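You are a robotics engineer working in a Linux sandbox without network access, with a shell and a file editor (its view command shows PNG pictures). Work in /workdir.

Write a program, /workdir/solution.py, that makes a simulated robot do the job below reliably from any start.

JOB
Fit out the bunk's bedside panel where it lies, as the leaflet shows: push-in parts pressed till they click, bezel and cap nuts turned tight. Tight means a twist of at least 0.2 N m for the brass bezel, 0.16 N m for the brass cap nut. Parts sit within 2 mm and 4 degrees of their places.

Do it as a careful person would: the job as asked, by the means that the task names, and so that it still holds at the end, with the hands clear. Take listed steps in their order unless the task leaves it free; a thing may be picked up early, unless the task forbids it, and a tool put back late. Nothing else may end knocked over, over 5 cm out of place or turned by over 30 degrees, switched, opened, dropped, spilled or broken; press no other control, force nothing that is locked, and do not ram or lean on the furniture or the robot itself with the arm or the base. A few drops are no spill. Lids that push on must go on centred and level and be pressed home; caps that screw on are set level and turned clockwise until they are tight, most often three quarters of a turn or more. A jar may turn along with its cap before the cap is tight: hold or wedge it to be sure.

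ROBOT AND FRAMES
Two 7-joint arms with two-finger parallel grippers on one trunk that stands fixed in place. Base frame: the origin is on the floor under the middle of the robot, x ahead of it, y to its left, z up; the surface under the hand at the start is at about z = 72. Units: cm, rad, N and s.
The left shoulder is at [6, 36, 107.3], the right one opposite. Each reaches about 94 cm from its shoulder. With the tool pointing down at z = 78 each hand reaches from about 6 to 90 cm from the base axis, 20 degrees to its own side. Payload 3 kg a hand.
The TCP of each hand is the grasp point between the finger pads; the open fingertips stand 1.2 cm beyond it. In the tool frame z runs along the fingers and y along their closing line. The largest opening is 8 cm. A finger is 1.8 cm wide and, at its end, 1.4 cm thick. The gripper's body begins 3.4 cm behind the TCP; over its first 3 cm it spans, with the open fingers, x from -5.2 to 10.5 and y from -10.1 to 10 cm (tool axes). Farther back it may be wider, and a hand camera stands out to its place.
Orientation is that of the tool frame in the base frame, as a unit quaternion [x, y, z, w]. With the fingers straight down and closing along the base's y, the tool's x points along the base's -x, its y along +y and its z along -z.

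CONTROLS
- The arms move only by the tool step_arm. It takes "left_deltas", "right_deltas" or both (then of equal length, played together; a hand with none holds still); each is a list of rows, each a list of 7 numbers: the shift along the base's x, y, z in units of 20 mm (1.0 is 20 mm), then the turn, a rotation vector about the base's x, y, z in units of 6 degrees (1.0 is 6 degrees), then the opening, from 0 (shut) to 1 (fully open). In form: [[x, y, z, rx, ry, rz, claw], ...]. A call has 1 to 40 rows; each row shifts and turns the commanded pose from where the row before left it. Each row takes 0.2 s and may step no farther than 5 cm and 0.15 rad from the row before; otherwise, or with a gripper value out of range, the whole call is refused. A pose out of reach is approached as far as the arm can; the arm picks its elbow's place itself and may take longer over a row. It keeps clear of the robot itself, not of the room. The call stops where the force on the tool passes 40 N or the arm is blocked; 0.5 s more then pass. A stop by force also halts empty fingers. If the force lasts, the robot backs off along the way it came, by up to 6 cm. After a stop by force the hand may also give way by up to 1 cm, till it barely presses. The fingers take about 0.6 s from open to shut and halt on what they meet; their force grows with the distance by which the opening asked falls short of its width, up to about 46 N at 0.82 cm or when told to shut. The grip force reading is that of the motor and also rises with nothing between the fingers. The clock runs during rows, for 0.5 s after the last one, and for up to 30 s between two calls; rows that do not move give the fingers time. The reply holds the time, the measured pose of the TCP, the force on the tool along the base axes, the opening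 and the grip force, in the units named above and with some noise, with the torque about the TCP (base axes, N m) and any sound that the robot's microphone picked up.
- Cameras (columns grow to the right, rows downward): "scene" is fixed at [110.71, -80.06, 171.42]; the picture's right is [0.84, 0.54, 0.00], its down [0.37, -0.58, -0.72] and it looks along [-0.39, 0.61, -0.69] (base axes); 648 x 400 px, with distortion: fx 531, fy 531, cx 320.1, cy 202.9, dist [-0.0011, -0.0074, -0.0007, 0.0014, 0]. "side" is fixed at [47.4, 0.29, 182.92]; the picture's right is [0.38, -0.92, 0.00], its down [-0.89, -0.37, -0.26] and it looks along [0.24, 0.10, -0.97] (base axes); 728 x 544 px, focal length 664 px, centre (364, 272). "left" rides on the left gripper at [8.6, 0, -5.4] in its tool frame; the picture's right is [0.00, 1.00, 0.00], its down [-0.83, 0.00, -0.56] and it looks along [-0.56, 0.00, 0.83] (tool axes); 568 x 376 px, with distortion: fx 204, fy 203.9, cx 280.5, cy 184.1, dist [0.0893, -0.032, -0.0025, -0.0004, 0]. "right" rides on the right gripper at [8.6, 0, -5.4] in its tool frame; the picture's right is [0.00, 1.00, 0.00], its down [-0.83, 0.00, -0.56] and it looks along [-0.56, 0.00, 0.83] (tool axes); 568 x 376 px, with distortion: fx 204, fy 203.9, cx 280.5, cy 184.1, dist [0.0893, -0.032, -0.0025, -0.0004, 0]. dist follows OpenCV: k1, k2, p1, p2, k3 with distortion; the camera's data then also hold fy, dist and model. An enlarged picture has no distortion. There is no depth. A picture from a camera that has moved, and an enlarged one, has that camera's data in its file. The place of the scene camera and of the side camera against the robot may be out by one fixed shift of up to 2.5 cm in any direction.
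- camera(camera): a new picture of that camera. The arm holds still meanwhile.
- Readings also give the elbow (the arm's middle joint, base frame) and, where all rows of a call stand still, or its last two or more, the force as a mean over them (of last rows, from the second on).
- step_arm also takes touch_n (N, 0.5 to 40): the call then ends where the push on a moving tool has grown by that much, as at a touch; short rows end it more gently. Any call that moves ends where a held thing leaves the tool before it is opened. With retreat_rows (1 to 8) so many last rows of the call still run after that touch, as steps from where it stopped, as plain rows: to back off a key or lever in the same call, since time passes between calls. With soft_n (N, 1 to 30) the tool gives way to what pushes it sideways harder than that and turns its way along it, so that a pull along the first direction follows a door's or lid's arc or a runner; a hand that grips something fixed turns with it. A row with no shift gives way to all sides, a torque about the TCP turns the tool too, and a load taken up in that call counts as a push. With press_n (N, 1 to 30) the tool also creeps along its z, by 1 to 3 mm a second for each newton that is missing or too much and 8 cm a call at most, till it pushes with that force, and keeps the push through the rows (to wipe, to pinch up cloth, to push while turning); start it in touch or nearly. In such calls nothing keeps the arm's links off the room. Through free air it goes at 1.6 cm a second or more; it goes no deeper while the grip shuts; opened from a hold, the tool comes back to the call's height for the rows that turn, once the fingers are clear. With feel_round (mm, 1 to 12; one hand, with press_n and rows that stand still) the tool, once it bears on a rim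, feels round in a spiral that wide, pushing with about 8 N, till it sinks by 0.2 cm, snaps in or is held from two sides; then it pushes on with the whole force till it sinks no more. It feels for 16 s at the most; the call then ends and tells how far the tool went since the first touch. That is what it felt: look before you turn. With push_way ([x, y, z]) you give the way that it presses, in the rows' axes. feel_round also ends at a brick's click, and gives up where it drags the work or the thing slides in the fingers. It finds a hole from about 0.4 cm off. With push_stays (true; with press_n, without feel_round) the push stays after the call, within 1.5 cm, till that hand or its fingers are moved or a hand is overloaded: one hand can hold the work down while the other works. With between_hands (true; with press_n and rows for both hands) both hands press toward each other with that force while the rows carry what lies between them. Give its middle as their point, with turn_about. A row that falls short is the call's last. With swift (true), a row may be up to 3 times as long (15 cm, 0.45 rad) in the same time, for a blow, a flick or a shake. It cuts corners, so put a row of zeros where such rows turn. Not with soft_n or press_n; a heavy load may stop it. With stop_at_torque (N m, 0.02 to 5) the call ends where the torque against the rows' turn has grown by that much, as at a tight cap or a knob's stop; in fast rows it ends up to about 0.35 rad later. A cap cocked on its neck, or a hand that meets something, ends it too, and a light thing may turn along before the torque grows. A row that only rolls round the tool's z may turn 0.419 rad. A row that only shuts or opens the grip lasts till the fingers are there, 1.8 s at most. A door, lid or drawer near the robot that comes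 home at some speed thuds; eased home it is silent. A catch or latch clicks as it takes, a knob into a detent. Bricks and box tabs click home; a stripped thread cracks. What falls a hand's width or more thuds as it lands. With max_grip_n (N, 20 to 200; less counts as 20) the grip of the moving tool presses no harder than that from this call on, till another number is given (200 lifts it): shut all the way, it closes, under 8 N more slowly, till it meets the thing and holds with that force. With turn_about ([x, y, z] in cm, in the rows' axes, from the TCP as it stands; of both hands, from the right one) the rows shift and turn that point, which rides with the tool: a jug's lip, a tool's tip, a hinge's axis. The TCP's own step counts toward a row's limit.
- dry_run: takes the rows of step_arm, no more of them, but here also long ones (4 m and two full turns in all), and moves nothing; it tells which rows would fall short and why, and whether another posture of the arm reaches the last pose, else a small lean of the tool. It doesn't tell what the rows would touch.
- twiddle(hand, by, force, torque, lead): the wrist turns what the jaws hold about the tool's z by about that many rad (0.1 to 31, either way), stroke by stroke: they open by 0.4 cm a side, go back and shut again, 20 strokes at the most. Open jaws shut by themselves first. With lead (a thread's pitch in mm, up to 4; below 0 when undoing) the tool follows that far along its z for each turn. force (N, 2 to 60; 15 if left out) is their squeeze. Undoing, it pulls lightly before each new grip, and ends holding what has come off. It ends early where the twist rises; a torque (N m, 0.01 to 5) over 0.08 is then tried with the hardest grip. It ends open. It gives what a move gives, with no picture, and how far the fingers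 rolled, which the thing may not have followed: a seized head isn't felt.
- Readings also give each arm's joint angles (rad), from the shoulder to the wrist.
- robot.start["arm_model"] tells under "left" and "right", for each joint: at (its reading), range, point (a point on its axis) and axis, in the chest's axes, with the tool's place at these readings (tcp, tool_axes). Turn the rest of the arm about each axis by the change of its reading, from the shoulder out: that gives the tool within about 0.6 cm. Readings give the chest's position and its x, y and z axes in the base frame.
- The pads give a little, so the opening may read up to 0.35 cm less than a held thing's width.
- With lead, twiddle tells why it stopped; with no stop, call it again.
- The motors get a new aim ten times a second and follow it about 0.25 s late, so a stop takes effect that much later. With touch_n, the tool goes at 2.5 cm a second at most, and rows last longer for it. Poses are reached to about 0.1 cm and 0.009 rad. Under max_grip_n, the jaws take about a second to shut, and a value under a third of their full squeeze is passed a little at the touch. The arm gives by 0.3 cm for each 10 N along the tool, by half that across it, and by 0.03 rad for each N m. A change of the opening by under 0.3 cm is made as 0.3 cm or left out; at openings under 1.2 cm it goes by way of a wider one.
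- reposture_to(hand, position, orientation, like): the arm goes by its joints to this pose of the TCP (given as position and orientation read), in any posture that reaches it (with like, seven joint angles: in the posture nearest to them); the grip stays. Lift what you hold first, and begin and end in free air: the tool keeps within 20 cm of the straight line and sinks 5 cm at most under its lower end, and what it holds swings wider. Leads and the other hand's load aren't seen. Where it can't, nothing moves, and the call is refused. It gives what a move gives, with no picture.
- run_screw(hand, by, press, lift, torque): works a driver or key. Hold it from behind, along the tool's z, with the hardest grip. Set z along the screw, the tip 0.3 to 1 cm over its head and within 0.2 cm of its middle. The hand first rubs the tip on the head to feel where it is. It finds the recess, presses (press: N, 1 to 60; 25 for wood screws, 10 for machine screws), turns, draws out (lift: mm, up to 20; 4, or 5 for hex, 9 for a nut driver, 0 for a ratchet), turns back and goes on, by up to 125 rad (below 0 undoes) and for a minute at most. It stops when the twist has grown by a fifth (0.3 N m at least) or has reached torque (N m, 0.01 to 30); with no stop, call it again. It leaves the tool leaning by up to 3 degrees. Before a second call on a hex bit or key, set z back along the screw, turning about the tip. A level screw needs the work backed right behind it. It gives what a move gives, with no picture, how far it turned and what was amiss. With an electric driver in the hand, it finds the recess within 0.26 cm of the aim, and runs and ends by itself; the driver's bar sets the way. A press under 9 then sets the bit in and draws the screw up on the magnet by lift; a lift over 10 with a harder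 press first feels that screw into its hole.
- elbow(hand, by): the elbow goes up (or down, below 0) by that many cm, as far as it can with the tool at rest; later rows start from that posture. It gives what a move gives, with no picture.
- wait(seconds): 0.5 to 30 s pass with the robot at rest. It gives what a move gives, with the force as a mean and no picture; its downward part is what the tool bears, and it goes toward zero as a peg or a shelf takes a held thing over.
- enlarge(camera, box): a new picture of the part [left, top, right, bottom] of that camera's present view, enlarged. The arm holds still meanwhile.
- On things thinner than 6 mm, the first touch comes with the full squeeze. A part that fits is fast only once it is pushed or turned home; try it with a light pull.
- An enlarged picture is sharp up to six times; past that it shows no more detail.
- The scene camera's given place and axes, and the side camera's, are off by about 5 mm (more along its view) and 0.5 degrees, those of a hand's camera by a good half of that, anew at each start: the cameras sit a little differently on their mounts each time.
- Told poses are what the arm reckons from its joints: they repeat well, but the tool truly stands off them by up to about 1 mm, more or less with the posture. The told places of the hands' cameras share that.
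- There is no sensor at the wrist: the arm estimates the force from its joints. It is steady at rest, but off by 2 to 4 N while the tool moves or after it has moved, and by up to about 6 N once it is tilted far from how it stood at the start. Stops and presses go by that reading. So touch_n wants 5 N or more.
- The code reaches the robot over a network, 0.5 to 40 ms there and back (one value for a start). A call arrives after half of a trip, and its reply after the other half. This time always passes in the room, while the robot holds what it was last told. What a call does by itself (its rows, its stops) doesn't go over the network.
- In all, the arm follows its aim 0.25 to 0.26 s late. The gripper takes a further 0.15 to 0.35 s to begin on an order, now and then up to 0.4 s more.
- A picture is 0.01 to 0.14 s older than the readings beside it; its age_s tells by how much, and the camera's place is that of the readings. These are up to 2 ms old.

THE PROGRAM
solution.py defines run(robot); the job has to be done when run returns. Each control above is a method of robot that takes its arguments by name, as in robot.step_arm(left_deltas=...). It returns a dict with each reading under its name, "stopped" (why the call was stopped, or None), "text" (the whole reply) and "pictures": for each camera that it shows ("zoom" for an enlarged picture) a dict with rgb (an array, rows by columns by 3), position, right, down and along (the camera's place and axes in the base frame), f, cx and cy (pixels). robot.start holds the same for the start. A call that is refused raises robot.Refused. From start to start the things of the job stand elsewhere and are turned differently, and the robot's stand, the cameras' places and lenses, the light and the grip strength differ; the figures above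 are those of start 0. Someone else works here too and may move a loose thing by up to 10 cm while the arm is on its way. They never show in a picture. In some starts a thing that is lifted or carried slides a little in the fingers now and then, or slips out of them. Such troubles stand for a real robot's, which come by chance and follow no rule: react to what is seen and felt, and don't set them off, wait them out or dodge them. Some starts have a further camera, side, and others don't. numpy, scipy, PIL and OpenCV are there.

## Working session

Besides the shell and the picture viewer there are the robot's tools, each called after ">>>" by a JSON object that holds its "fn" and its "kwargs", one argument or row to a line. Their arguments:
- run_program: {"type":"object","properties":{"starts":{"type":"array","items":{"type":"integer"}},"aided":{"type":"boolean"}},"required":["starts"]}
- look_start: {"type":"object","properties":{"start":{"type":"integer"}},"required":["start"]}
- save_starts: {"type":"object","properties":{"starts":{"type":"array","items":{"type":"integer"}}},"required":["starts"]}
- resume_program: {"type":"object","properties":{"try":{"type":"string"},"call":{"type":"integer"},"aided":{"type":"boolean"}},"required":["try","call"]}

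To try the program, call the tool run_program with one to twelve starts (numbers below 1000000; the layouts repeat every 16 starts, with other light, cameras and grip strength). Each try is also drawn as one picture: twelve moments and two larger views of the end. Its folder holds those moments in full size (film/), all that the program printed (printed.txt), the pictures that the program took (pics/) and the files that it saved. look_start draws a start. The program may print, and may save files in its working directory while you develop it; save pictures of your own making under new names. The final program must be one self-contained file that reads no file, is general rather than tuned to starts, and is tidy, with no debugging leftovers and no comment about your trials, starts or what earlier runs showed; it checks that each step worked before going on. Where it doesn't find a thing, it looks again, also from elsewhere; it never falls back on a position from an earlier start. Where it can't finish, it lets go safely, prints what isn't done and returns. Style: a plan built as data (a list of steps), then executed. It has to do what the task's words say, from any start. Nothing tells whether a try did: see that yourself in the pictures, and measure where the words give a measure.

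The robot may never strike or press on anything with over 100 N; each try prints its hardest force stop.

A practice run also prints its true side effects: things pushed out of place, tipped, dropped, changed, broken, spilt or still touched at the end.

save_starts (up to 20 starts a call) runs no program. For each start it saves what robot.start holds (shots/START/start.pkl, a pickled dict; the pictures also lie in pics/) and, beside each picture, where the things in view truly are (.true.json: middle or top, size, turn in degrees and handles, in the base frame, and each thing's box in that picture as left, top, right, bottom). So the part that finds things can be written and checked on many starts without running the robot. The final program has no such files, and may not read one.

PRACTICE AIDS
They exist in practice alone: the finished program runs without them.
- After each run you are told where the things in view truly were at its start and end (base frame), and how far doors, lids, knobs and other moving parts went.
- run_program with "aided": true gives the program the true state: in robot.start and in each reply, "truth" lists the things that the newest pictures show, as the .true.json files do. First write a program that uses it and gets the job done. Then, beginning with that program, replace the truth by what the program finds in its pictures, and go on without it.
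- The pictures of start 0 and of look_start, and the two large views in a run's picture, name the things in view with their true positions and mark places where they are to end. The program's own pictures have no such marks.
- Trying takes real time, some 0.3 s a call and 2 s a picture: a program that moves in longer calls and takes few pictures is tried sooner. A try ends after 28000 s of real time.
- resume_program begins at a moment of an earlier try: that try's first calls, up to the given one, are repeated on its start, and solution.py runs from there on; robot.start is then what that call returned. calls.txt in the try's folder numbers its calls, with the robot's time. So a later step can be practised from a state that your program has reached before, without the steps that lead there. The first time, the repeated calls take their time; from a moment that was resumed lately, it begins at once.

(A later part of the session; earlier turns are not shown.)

View /workdir/runs/001_start0/leaf_all.png

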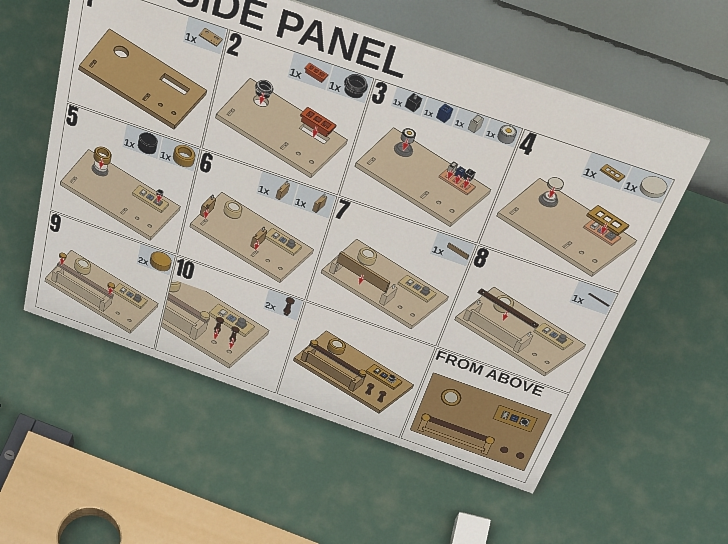

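View /workdir/runs/001_start0/leaf0.png

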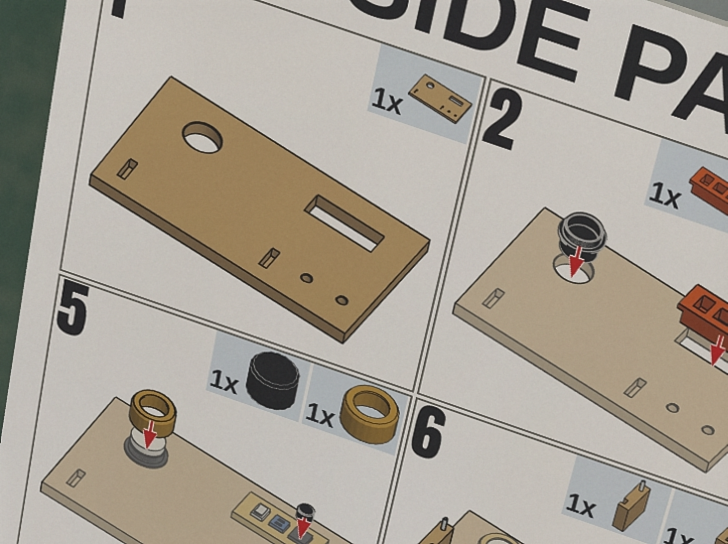

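View /workdir/runs/001_start0/leaf1.png

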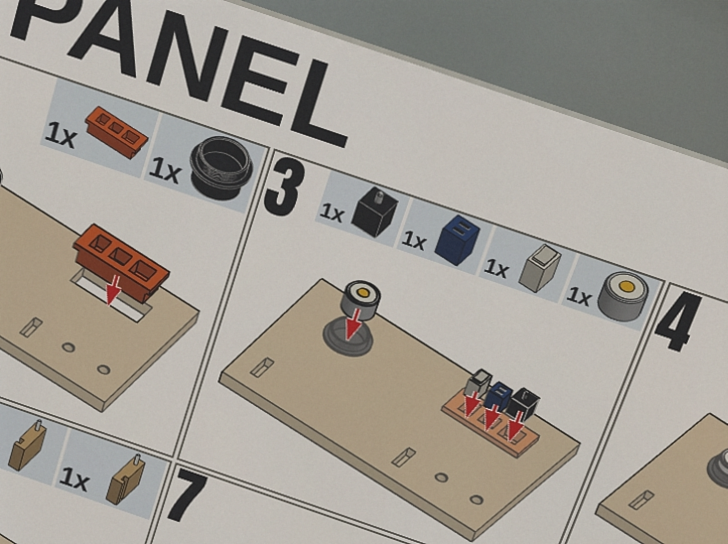

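View /workdir/runs/001_start0/panel.png

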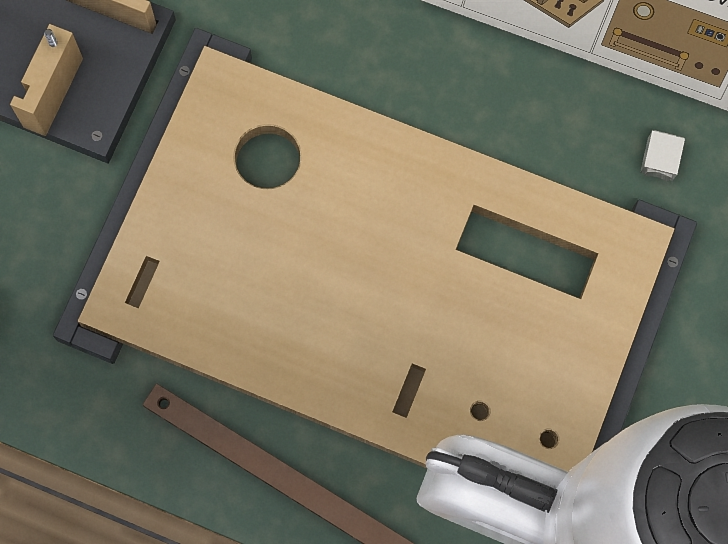

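View /workdir/runs/001_start0/leftparts.png

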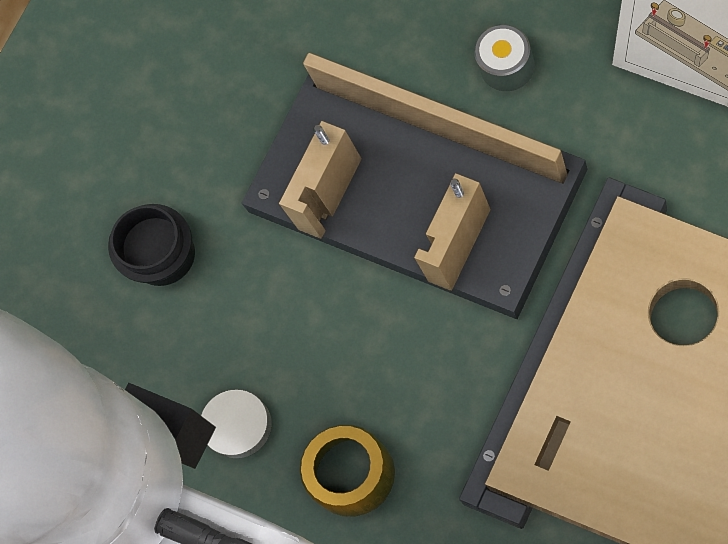

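View /workdir/runs/001_start0/rightparts.png

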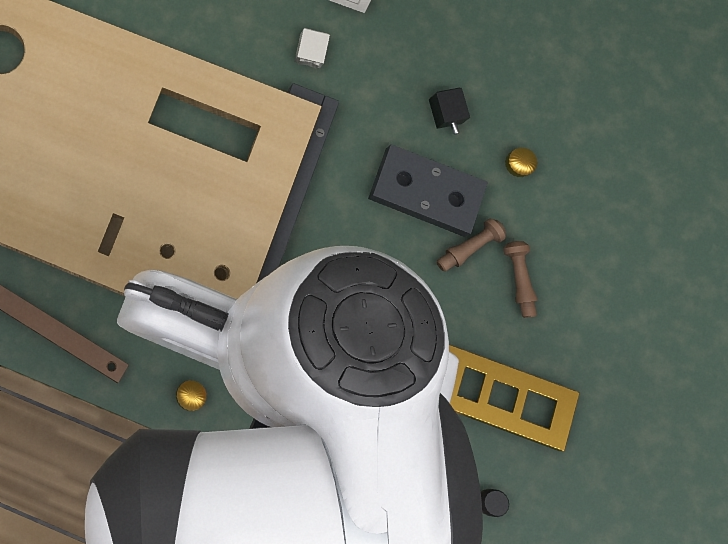

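View /workdir/runs/001_start0/leaf2.png

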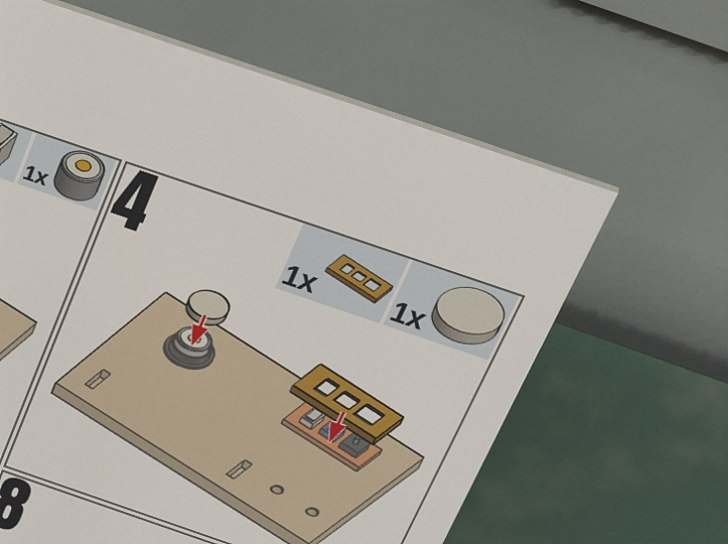

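View /workdir/runs/001_start0/leaf3.png

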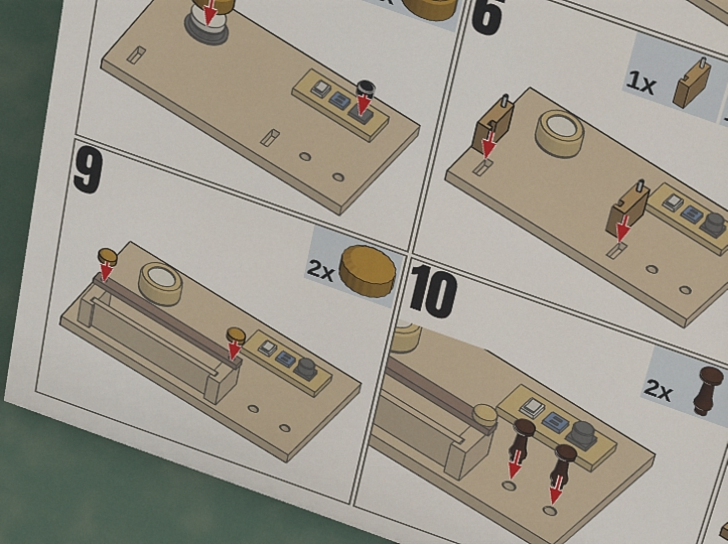

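View /workdir/runs/001_start0/leaf4.png

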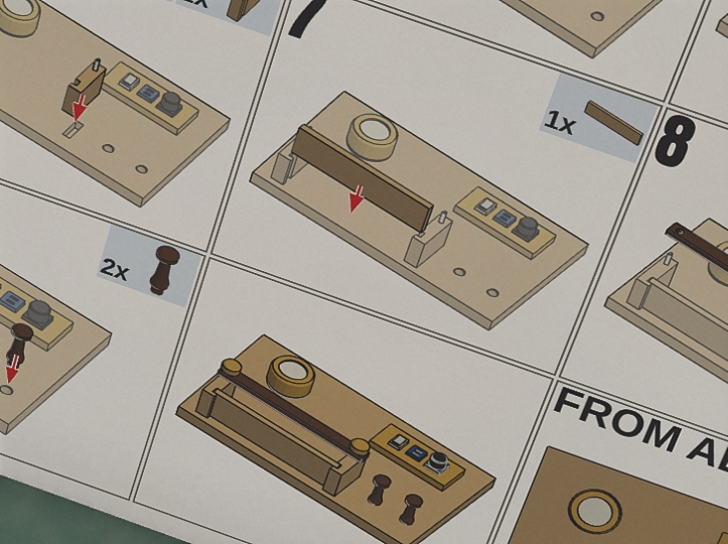

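View /workdir/runs/001_start0/leaf5.png

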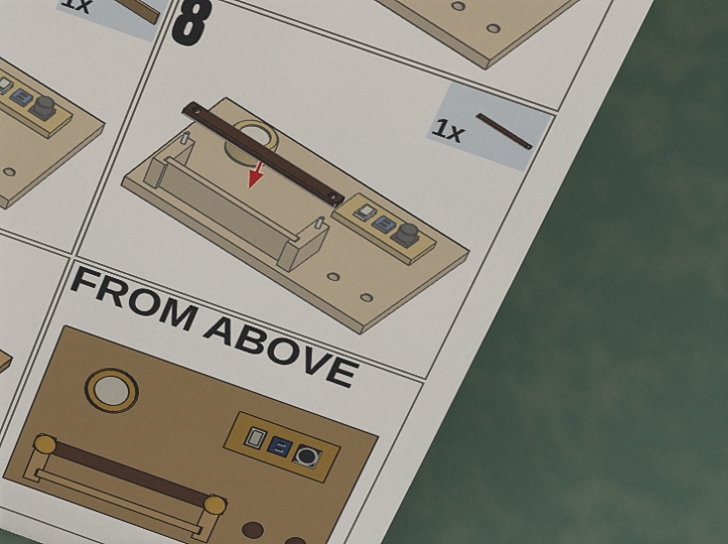

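```bash
cd /workdir; cat > dev_starts.py <<'EOF'
import pickle, json, glob, numpy as np
from PIL import Image
ims=[]
for s in range(16):
    d=pickle.load(open(f'shots/{s}/start.pkl','rb'))
    p=d['pictures']
    print(s, list(p), 'L',d['left_position'],'R',d['right_position'], d['chest position'], {k:(v['rgb'].shape[:2], round(v['f']), np.round(v['position']).tolist()) for k,v in p.items()})
    ims.append(Image.fromarray(p['scene']['rgb']).resize((648,400)))
for k in range(4):
    W=Image.new('RGB',(1296,800))
    for i in range(4): W.paste(ims[4*k+i],((i%2)*648,(i//2)*400))
    W.save(f'/tmp/scenes{k}.png')
EOF
python3 dev_starts.py
```

```text
0 ['scene', 'right', 'left', 'side'] L [49.51, 31.83, 101.81] R [57.26, -11.23, 97.59] [0.0, 0.0, 107.3] {'scene': ((400, 648), 531, [111.0, -80.0, 171.0]), 'right': ((376, 568), 204, [49.0, -11.0, 103.0]), 'left': ((376, 568), 204, [41.0, 32.0, 107.0]), 'side': ((544, 728), 664, [47.0, 0.0, 183.0])}
1 ['scene', 'right', 'left', 'side'] L [38.51, 36.09, 100.77] R [53.64, -0.86, 99.15] [-0.01, 0.0, 107.3] {'scene': ((400, 648), 420, [58.0, 94.0, 138.0]), 'right': ((376, 568), 204, [45.0, -1.0, 105.0]), 'left': ((376, 568), 204, [30.0, 36.0, 106.0]), 'side': ((544, 728), 569, [35.0, -10.0, 179.0])}
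2 ['scene', 'right', 'left', 'side'] L [49.27, 32.14, 107.13] R [65.09, -11.41, 99.46] [0.0, 0.0, 107.31] {'scene': ((400, 648), 502, [39.0, -64.0, 199.0]), 'right': ((376, 568), 204, [56.0, -12.0, 105.0]), 'left': ((376, 568), 204, [41.0, 32.0, 112.0]), 'side': ((544, 728), 554, [60.0, 47.0, 180.0])}
3 ['scene', 'right', 'left', 'side'] L [48.02, 23.75, 97.24] R [54.41, -22.18, 98.76] [-0.01, 0.01, 107.29] {'scene': ((400, 648), 515, [2.0, -75.0, 137.0]), 'right': ((376, 568), 204, [46.0, -22.0, 104.0]), 'left': ((376, 568), 204, [39.0, 24.0, 103.0]), 'side': ((544, 728), 574, [44.0, -36.0, 184.0])}
4 ['scene', 'right', 'left', 'side'] L [51.78, 36.88, 99.05] R [53.64, -10.0, 100.03] [-0.01, -0.0, 107.31] {'scene': ((400, 648), 348, [76.0, -69.0, 154.0]), 'right': ((376, 568), 204, [45.0, -10.0, 106.0]), 'left': ((376, 568), 204, [43.0, 37.0, 104.0]), 'side': ((544, 728), 483, [41.0, -22.0, 183.0])}
5 ['scene', 'right', 'left', 'side'] L [48.68, 20.19, 98.35] R [59.9, -21.67, 103.66] [-0.01, 0.01, 107.31] {'scene': ((400, 648), 439, [48.0, 69.0, 152.0]), 'right': ((376, 568), 204, [51.0, -22.0, 109.0]), 'left': ((376, 568), 204, [40.0, 20.0, 104.0]), 'side': ((544, 728), 611, [84.0, -6.0, 191.0])}
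6 ['scene', 'right', 'left', 'side'] L [63.78, 20.86, 97.68] R [56.47, -24.75, 101.87] [-0.0, -0.01, 107.3] {'scene': ((400, 648), 387, [96.0, 52.0, 146.0]), 'right': ((376, 568), 204, [48.0, -25.0, 107.0]), 'left': ((376, 568), 204, [55.0, 21.0, 103.0]), 'side': ((544, 728), 461, [47.0, -45.0, 181.0])}
7 ['scene', 'right', 'left', 'side'] L [48.42, 30.49, 107.05] R [64.51, -23.02, 106.77] [0.01, -0.0, 107.31] {'scene': ((400, 648), 348, [86.0, -59.0, 161.0]), 'right': ((376, 568), 204, [56.0, -23.0, 112.0]), 'left': ((376, 568), 204, [40.0, 31.0, 112.0]), 'side': ((544, 728), 608, [42.0, 23.0, 183.0])}
8 ['scene', 'right', 'left', 'side'] L [46.25, 29.29, 97.74] R [68.58, -11.09, 103.94] [0.02, -0.0, 107.3] {'scene': ((400, 648), 428, [45.0, 77.0, 152.0]), 'right': ((376, 568), 204, [60.0, -11.0, 109.0]), 'left': ((376, 568), 204, [38.0, 29.0, 103.0]), 'side': ((544, 728), 589, [44.0, -8.0, 189.0])}
9 ['scene', 'right', 'left', 'side'] L [57.99, 20.84, 103.83] R [48.22, -21.89, 106.09] [-0.02, -0.01, 107.31] {'scene': ((400, 648), 405, [38.0, -88.0, 144.0]), 'right': ((376, 568), 204, [40.0, -22.0, 112.0]), 'left': ((376, 568), 204, [49.0, 21.0, 109.0]), 'side': ((544, 728), 641, [38.0, -22.0, 185.0])}
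10 ['scene', 'right', 'left', 'side'] L [59.8, 31.72, 105.01] R [61.47, -29.58, 100.35] [0.01, -0.0, 107.3] {'scene': ((400, 648), 399, [98.0, -80.0, 151.0]), 'right': ((376, 568), 204, [53.0, -30.0, 106.0]), 'left': ((376, 568), 204, [51.0, 32.0, 110.0]), 'side': ((544, 728), 692, [10.0, -89.0, 111.0])}
11 ['scene', 'right', 'left', 'side'] L [61.83, 19.72, 107.55] R [48.3, -24.66, 101.88] [0.01, -0.0, 107.31] {'scene': ((400, 648), 531, [6.0, 58.0, 140.0]), 'right': ((376, 568), 204, [40.0, -25.0, 107.0]), 'left': ((376, 568), 204, [53.0, 20.0, 113.0]), 'side': ((544, 728), 620, [91.0, -6.0, 184.0])}
12 ['scene', 'right', 'left', 'side'] L [63.26, 21.86, 105.79] R [55.04, -18.75, 107.64] [-0.0, 0.01, 107.31] {'scene': ((400, 648), 537, [-7.0, -98.0, 164.0]), 'right': ((376, 568), 204, [47.0, -19.0, 113.0]), 'left': ((376, 568), 204, [55.0, 22.0, 111.0]), 'side': ((544, 728), 573, [90.0, -6.0, 189.0])}
13 ['scene', 'right', 'left', 'side'] L [52.91, 26.89, 106.22] R [49.72, -18.82, 99.39] [0.01, 0.0, 107.31] {'scene': ((400, 648), 522, [110.0, -105.0, 162.0]), 'right': ((376, 568), 204, [41.0, -19.0, 105.0]), 'left': ((376, 568), 204, [44.0, 27.0, 112.0]), 'side': ((544, 728), 603, [33.0, -22.0, 180.0])}
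14 ['scene', 'right', 'left', 'side'] L [53.22, 22.66, 104.18] R [61.2, -14.14, 99.31] [-0.01, 0.01, 107.29] {'scene': ((400, 648), 364, [70.0, -88.0, 142.0]), 'right': ((376, 568), 204, [53.0, -14.0, 105.0]), 'left': ((376, 568), 204, [45.0, 23.0, 109.0]), 'side': ((544, 728), 474, [53.0, -17.0, 184.0])}
15 ['scene', 'right', 'left', 'side'] L [48.48, 21.25, 100.15] R [62.2, -23.77, 97.42] [0.0, -0.0, 107.32] {'scene': ((400, 648), 389, [66.0, 86.0, 143.0]), 'right': ((376, 568), 204, [53.0, -24.0, 103.0]), 'left': ((376, 568), 204, [40.0, 21.0, 106.0]), 'side': ((544, 728), 602, [82.0, -6.0, 190.0])}
```

View /tmp/scenes0.png

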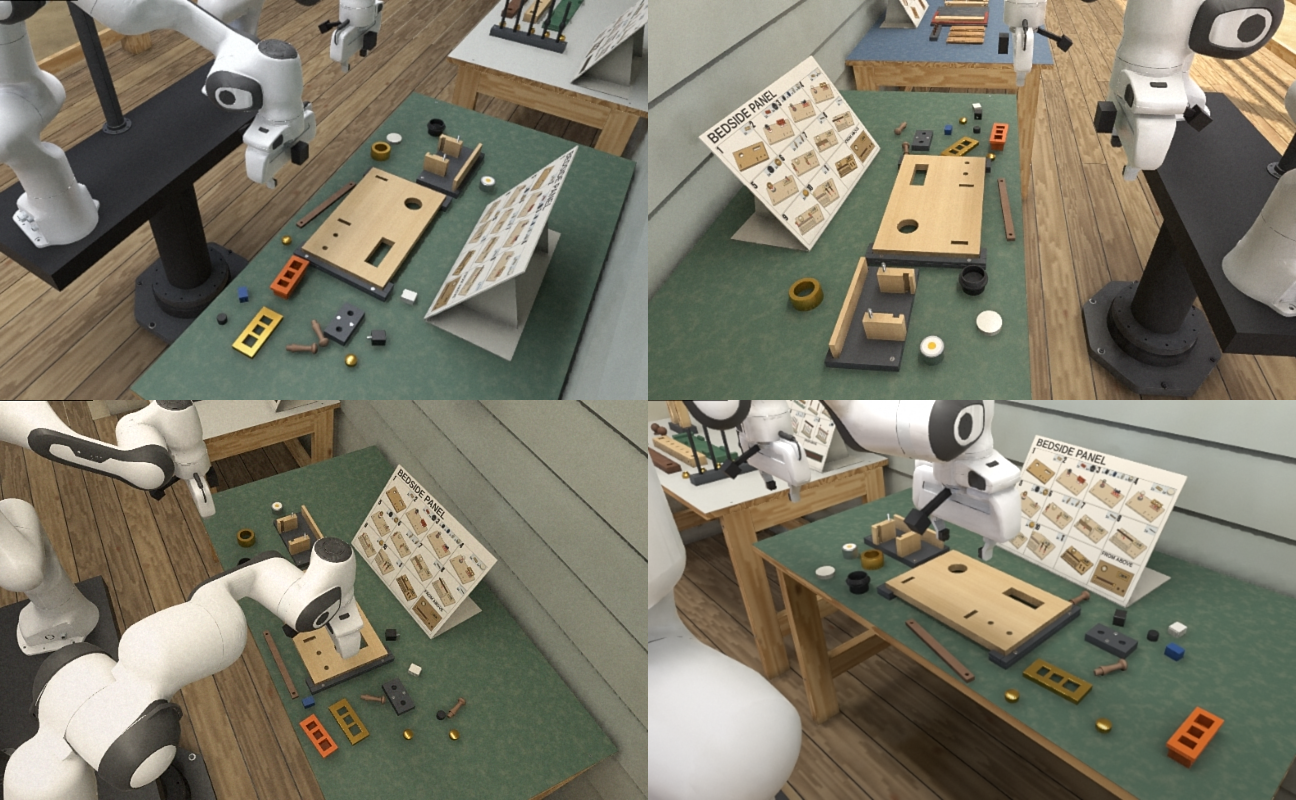

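```bash
cd /workdir; cat > dev_starts2.py <<'EOF'
import pickle, json, glob, numpy as np
from PIL import Image
T={}
for s in range(16):
    th={}
    for f in glob.glob(f'shots/{s}/pics/*.true.json'):
        for t in json.load(open(f))['things']:
            th[(t['name'],tuple(t['centre']))]=t
    for t in th.values(): T.setdefault(t['name'],[]).append((s,t))
for n,l in T.items():
    print(n, set(tuple(t['size']) for s,t in l), set(tuple(t['foot_top_z']) for s,t in l), set(t['tilt'] for s,t in l))
    print('   ', ' '.join(f"{s}:({t['centre'][0]:.0f},{t['centre'][1]:.0f},{t['yaw']:.0f})" for s,t in l))
ims=[]
for s in range(16):
    d=pickle.load(open(f'shots/{s}/start.pkl','rb'))
    ims.append(Image.fromarray(d['pictures']['side']['rgb']))
for k in range(4):
    W=Image.new('RGB',(1456,1088))
    for i in range(4): W.paste(ims[4*k+i],((i%2)*728,(i//2)*544))
    W.save(f'/tmp/sides{k}.png')
EOF
python3 dev_starts2.py
```

```text
opal lens {(4.6, 4.6, 1.3)} {(72.0, 73.3)} {0}
    0:(59,43,-104) 1:(58,49,-79) 2:(66,32,-111) 3:(56,27,78) 4:(65,32,-151) 5:(62,21,-71) 6:(64,16,153) 7:(90,36,-49) 8:(67,41,-117) 9:(92,25,-176) 10:(56,18,-23) 11:(65,19,-106) 12:(79,45,3) 13:(60,45,104) 14:(93,30,-50) 15:(61,41,168)
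ledge board {(19.3, 1.0, 5.0)} {(72.4, 77.4)} {0}
    0:(83,38,-90) 1:(83,48,-90) 2:(83,38,-90) 3:(83,24,-90) 4:(83,38,-90) 5:(83,24,-90) 6:(83,18,-90) 7:(83,38,-90) 8:(83,34,-90) 9:(83,24,-90) 10:(83,28,-90) 11:(83,28,-90) 12:(83,28,-90) 13:(83,28,-90) 14:(83,28,-90) 15:(83,34,-90)
book bar {(22.4, 1.8, 1.0)} {(72.0, 73.0)} {0}
    0:(57,7,81) 1:(56,16,-84) 2:(55,-1,-90) 3:(55,-14,79) 4:(56,3,-94) 5:(56,-12,-96) 6:(55,-10,-86) 7:(56,9,-92) 8:(56,14,84) 9:(55,-6,-102) 10:(58,-7,-91) 11:(57,2,-81) 12:(57,8,-87) 13:(56,-7,-101) 14:(57,2,-97) 15:(56,-3,-82)
light can {(5.7, 5.7, 3.8)} {(72.0, 75.8)} {0}
    0:(68,53,-85) 1:(62,40,-118) 2:(58,34,3) 3:(58,16,-173) 4:(55,35,91) 5:(92,18,33) 6:(54,8,-56) 7:(62,50,-112) 8:(63,33,-91) 9:(79,40,-103) 10:(62,28,-26) 11:(56,21,80) 12:(62,27,-85) 13:(56,14,-85) 14:(65,21,124) 15:(60,52,-115)
lamp module {(4.0, 4.0, 2.8)} {(72.0, 74.8)} {0}
    0:(90,37,118) 1:(68,56,9) 2:(76,54,16) 3:(66,31,-17) 4:(55,25,-133) 5:(70,38,156) 6:(66,29,-40) 7:(56,24,-96) 8:(63,50,60) 9:(62,27,116) 10:(64,20,-92) 11:(66,29,-56) 12:(59,39,-78) 13:(66,25,121) 14:(67,31,-135) 15:(68,40,-25)
brass bezel {(5.8, 5.8, 3.0)} {(72.0, 74.9)} {0}
    0:(58,34,-46) 1:(93,46,28) 2:(62,46,13) 3:(67,23,-81) 4:(70,54,-57) 5:(82,40,65) 6:(58,28,-98) 7:(62,34,-172) 8:(93,41,11) 9:(65,37,-101) 10:(75,46,178) 11:(65,43,24) 12:(67,43,-180) 13:(58,25,-71) 14:(58,37,127) 15:(59,30,32)
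mounting frame {(10.6, 4.4, 3.4)} {(72.0, 75.4)} {0}
    0:(63,-20,95) 1:(58,-15,84) 2:(56,-25,-80) 3:(66,-61,-1) 4:(80,-41,83) 5:(57,-41,-88) 6:(63,-42,-68) 7:(59,-43,33) 8:(57,-29,-100) 9:(57,-35,-91) 10:(62,-56,35) 11:(60,-30,-86) 12:(60,-31,-79) 13:(56,-28,-92) 14:(59,-29,-60) 15:(58,-28,-170)
rocker insert {(1.6, 2.4, 2.9)} {(72.0, 73.6)} {90}
    0:(89,-9,8) 1:(65,-35,107) 2:(88,-18,126) 3:(93,-46,-9) 4:(62,-30,47) 5:(65,-51,87) 6:(90,-56,-111) 7:(58,-23,-9) 8:(70,-33,-86) 9:(76,-60,-18) 10:(74,-27,92) 11:(65,-57,-16) 12:(66,-51,55) 13:(75,-43,62) 14:(55,-40,168) 15:(57,-45,36)
charging insert {(2.0, 2.0, 2.9)} {(72.0, 74.0)} {90}
    0:(57,-29,135) 1:(73,-19,87) 2:(58,-15,178) 3:(85,-49,-100) 4:(70,-43,-5) 5:(72,-33,62) 6:(56,-42,77) 7:(70,-38,12) 8:(57,-16,-80) 9:(93,-36,-144) 10:(56,-26,77) 11:(56,-48,-21) 12:(88,-46,96) 13:(82,-49,178) 14:(87,-16,68) 15:(70,-24,-59)
dimmer insert {(2.4, 2.4, 3.9)} {(72.0, 74.4)} {90}
    0:(87,-23,33) 1:(64,-29,-94) 2:(88,-6,156) 3:(88,-35,-159) 4:(60,-36,107) 5:(60,-52,75) 6:(87,-26,62) 7:(60,-33,-153) 8:(86,-23,-137) 9:(84,-53,-38) 10:(89,-31,55) 11:(61,-41,-97) 12:(75,-53,40) 13:(58,-50,-31) 14:(63,-44,-10) 15:(58,-39,179)
switch cover {(11.6, 5.2, 1.2)} {(72.0, 73.2)} {0}
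    0:(65,-35,-88) 1:(69,-9,-122) 2:(65,-24,-83) 3:(63,-37,-87) 4:(70,-21,3) 5:(74,-58,39) 6:(73,-44,-100) 7:(79,-39,-90) 8:(72,-47,106) 9:(65,-40,-94) 10:(63,-31,-95) 11:(84,-48,-41) 12:(64,-43,14) 13:(91,-30,178) 14:(71,-32,-101) 15:(91,-28,104)
dimmer knob {(2.2, 2.2, 1.6)} {(72.0, 73.5)} {0}
    0:(57,-36,116) 1:(64,-20,38) 2:(88,-32,90) 3:(88,-43,-88) 4:(72,-30,-53) 5:(75,-48,147) 6:(56,-49,-178) 7:(63,-26,148) 8:(64,-36,-129) 9:(75,-50,-61) 10:(79,-44,-123) 11:(72,-49,174) 12:(54,-26,-5) 13:(57,-41,3) 14:(82,-44,138) 15:(53,-19,67)
left ledge bracket {(1.8, 6.5, 8.4)} {(72.5, 80.9)} {0}
    0:(76,44,-90) 1:(76,54,-90) 2:(76,44,-90) 3:(76,28,-90) 4:(76,44,-90) 5:(76,28,-90) 6:(76,24,-90) 7:(76,44,-90) 8:(76,38,-90) 9:(76,28,-90) 10:(76,34,-90) 11:(76,34,-90) 12:(76,34,-90) 13:(76,34,-90) 14:(76,34,-90) 15:(76,38,-90)
brass cap nut {(2.5, 2.5, 1.8)} {(72.0, 73.8)} {0}
    0:(86,-30,103) 0:(55,-10,173) 1:(69,-26,-91) 1:(60,-5,-109) 2:(88,-38,88) 2:(77,-33,178) 3:(59,-49,-91) 3:(54,-34,109) 4:(57,-14,9) 4:(70,-15,32) 5:(70,-38,77) 5:(91,-38,171) 6:(89,-41,-131) 6:(61,-66,-38) 7:(56,-12,126) 7:(63,-21,144) 8:(69,-22,-124) 8:(92,-34,-155) 9:(74,-45,-99) 9:(65,-30,68) 10:(54,-50,4) 10:(78,-49,-110) 11:(58,-18,-15) 11:(72,-44,-16) 12:(90,-37,-39) 12:(54,-18,45) 13:(65,-48,44) 13:(73,-27,169) 14:(67,-49,-171) 14:(59,-55,-140) 15:(82,-37,-91) 15:(75,-50,152)
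right ledge bracket {(1.8, 6.5, 8.4)} {(72.5, 80.9)} {0}
    0:(76,34,-90) 1:(76,44,-90) 2:(76,34,-90) 3:(76,18,-90) 4:(76,34,-90) 5:(76,18,-90) 6:(76,14,-90) 7:(76,34,-90) 8:(76,28,-90) 9:(76,18,-90) 10:(76,24,-90) 11:(76,24,-90) 12:(76,24,-90) 13:(76,24,-90) 14:(76,24,-90) 15:(76,28,-90)
```

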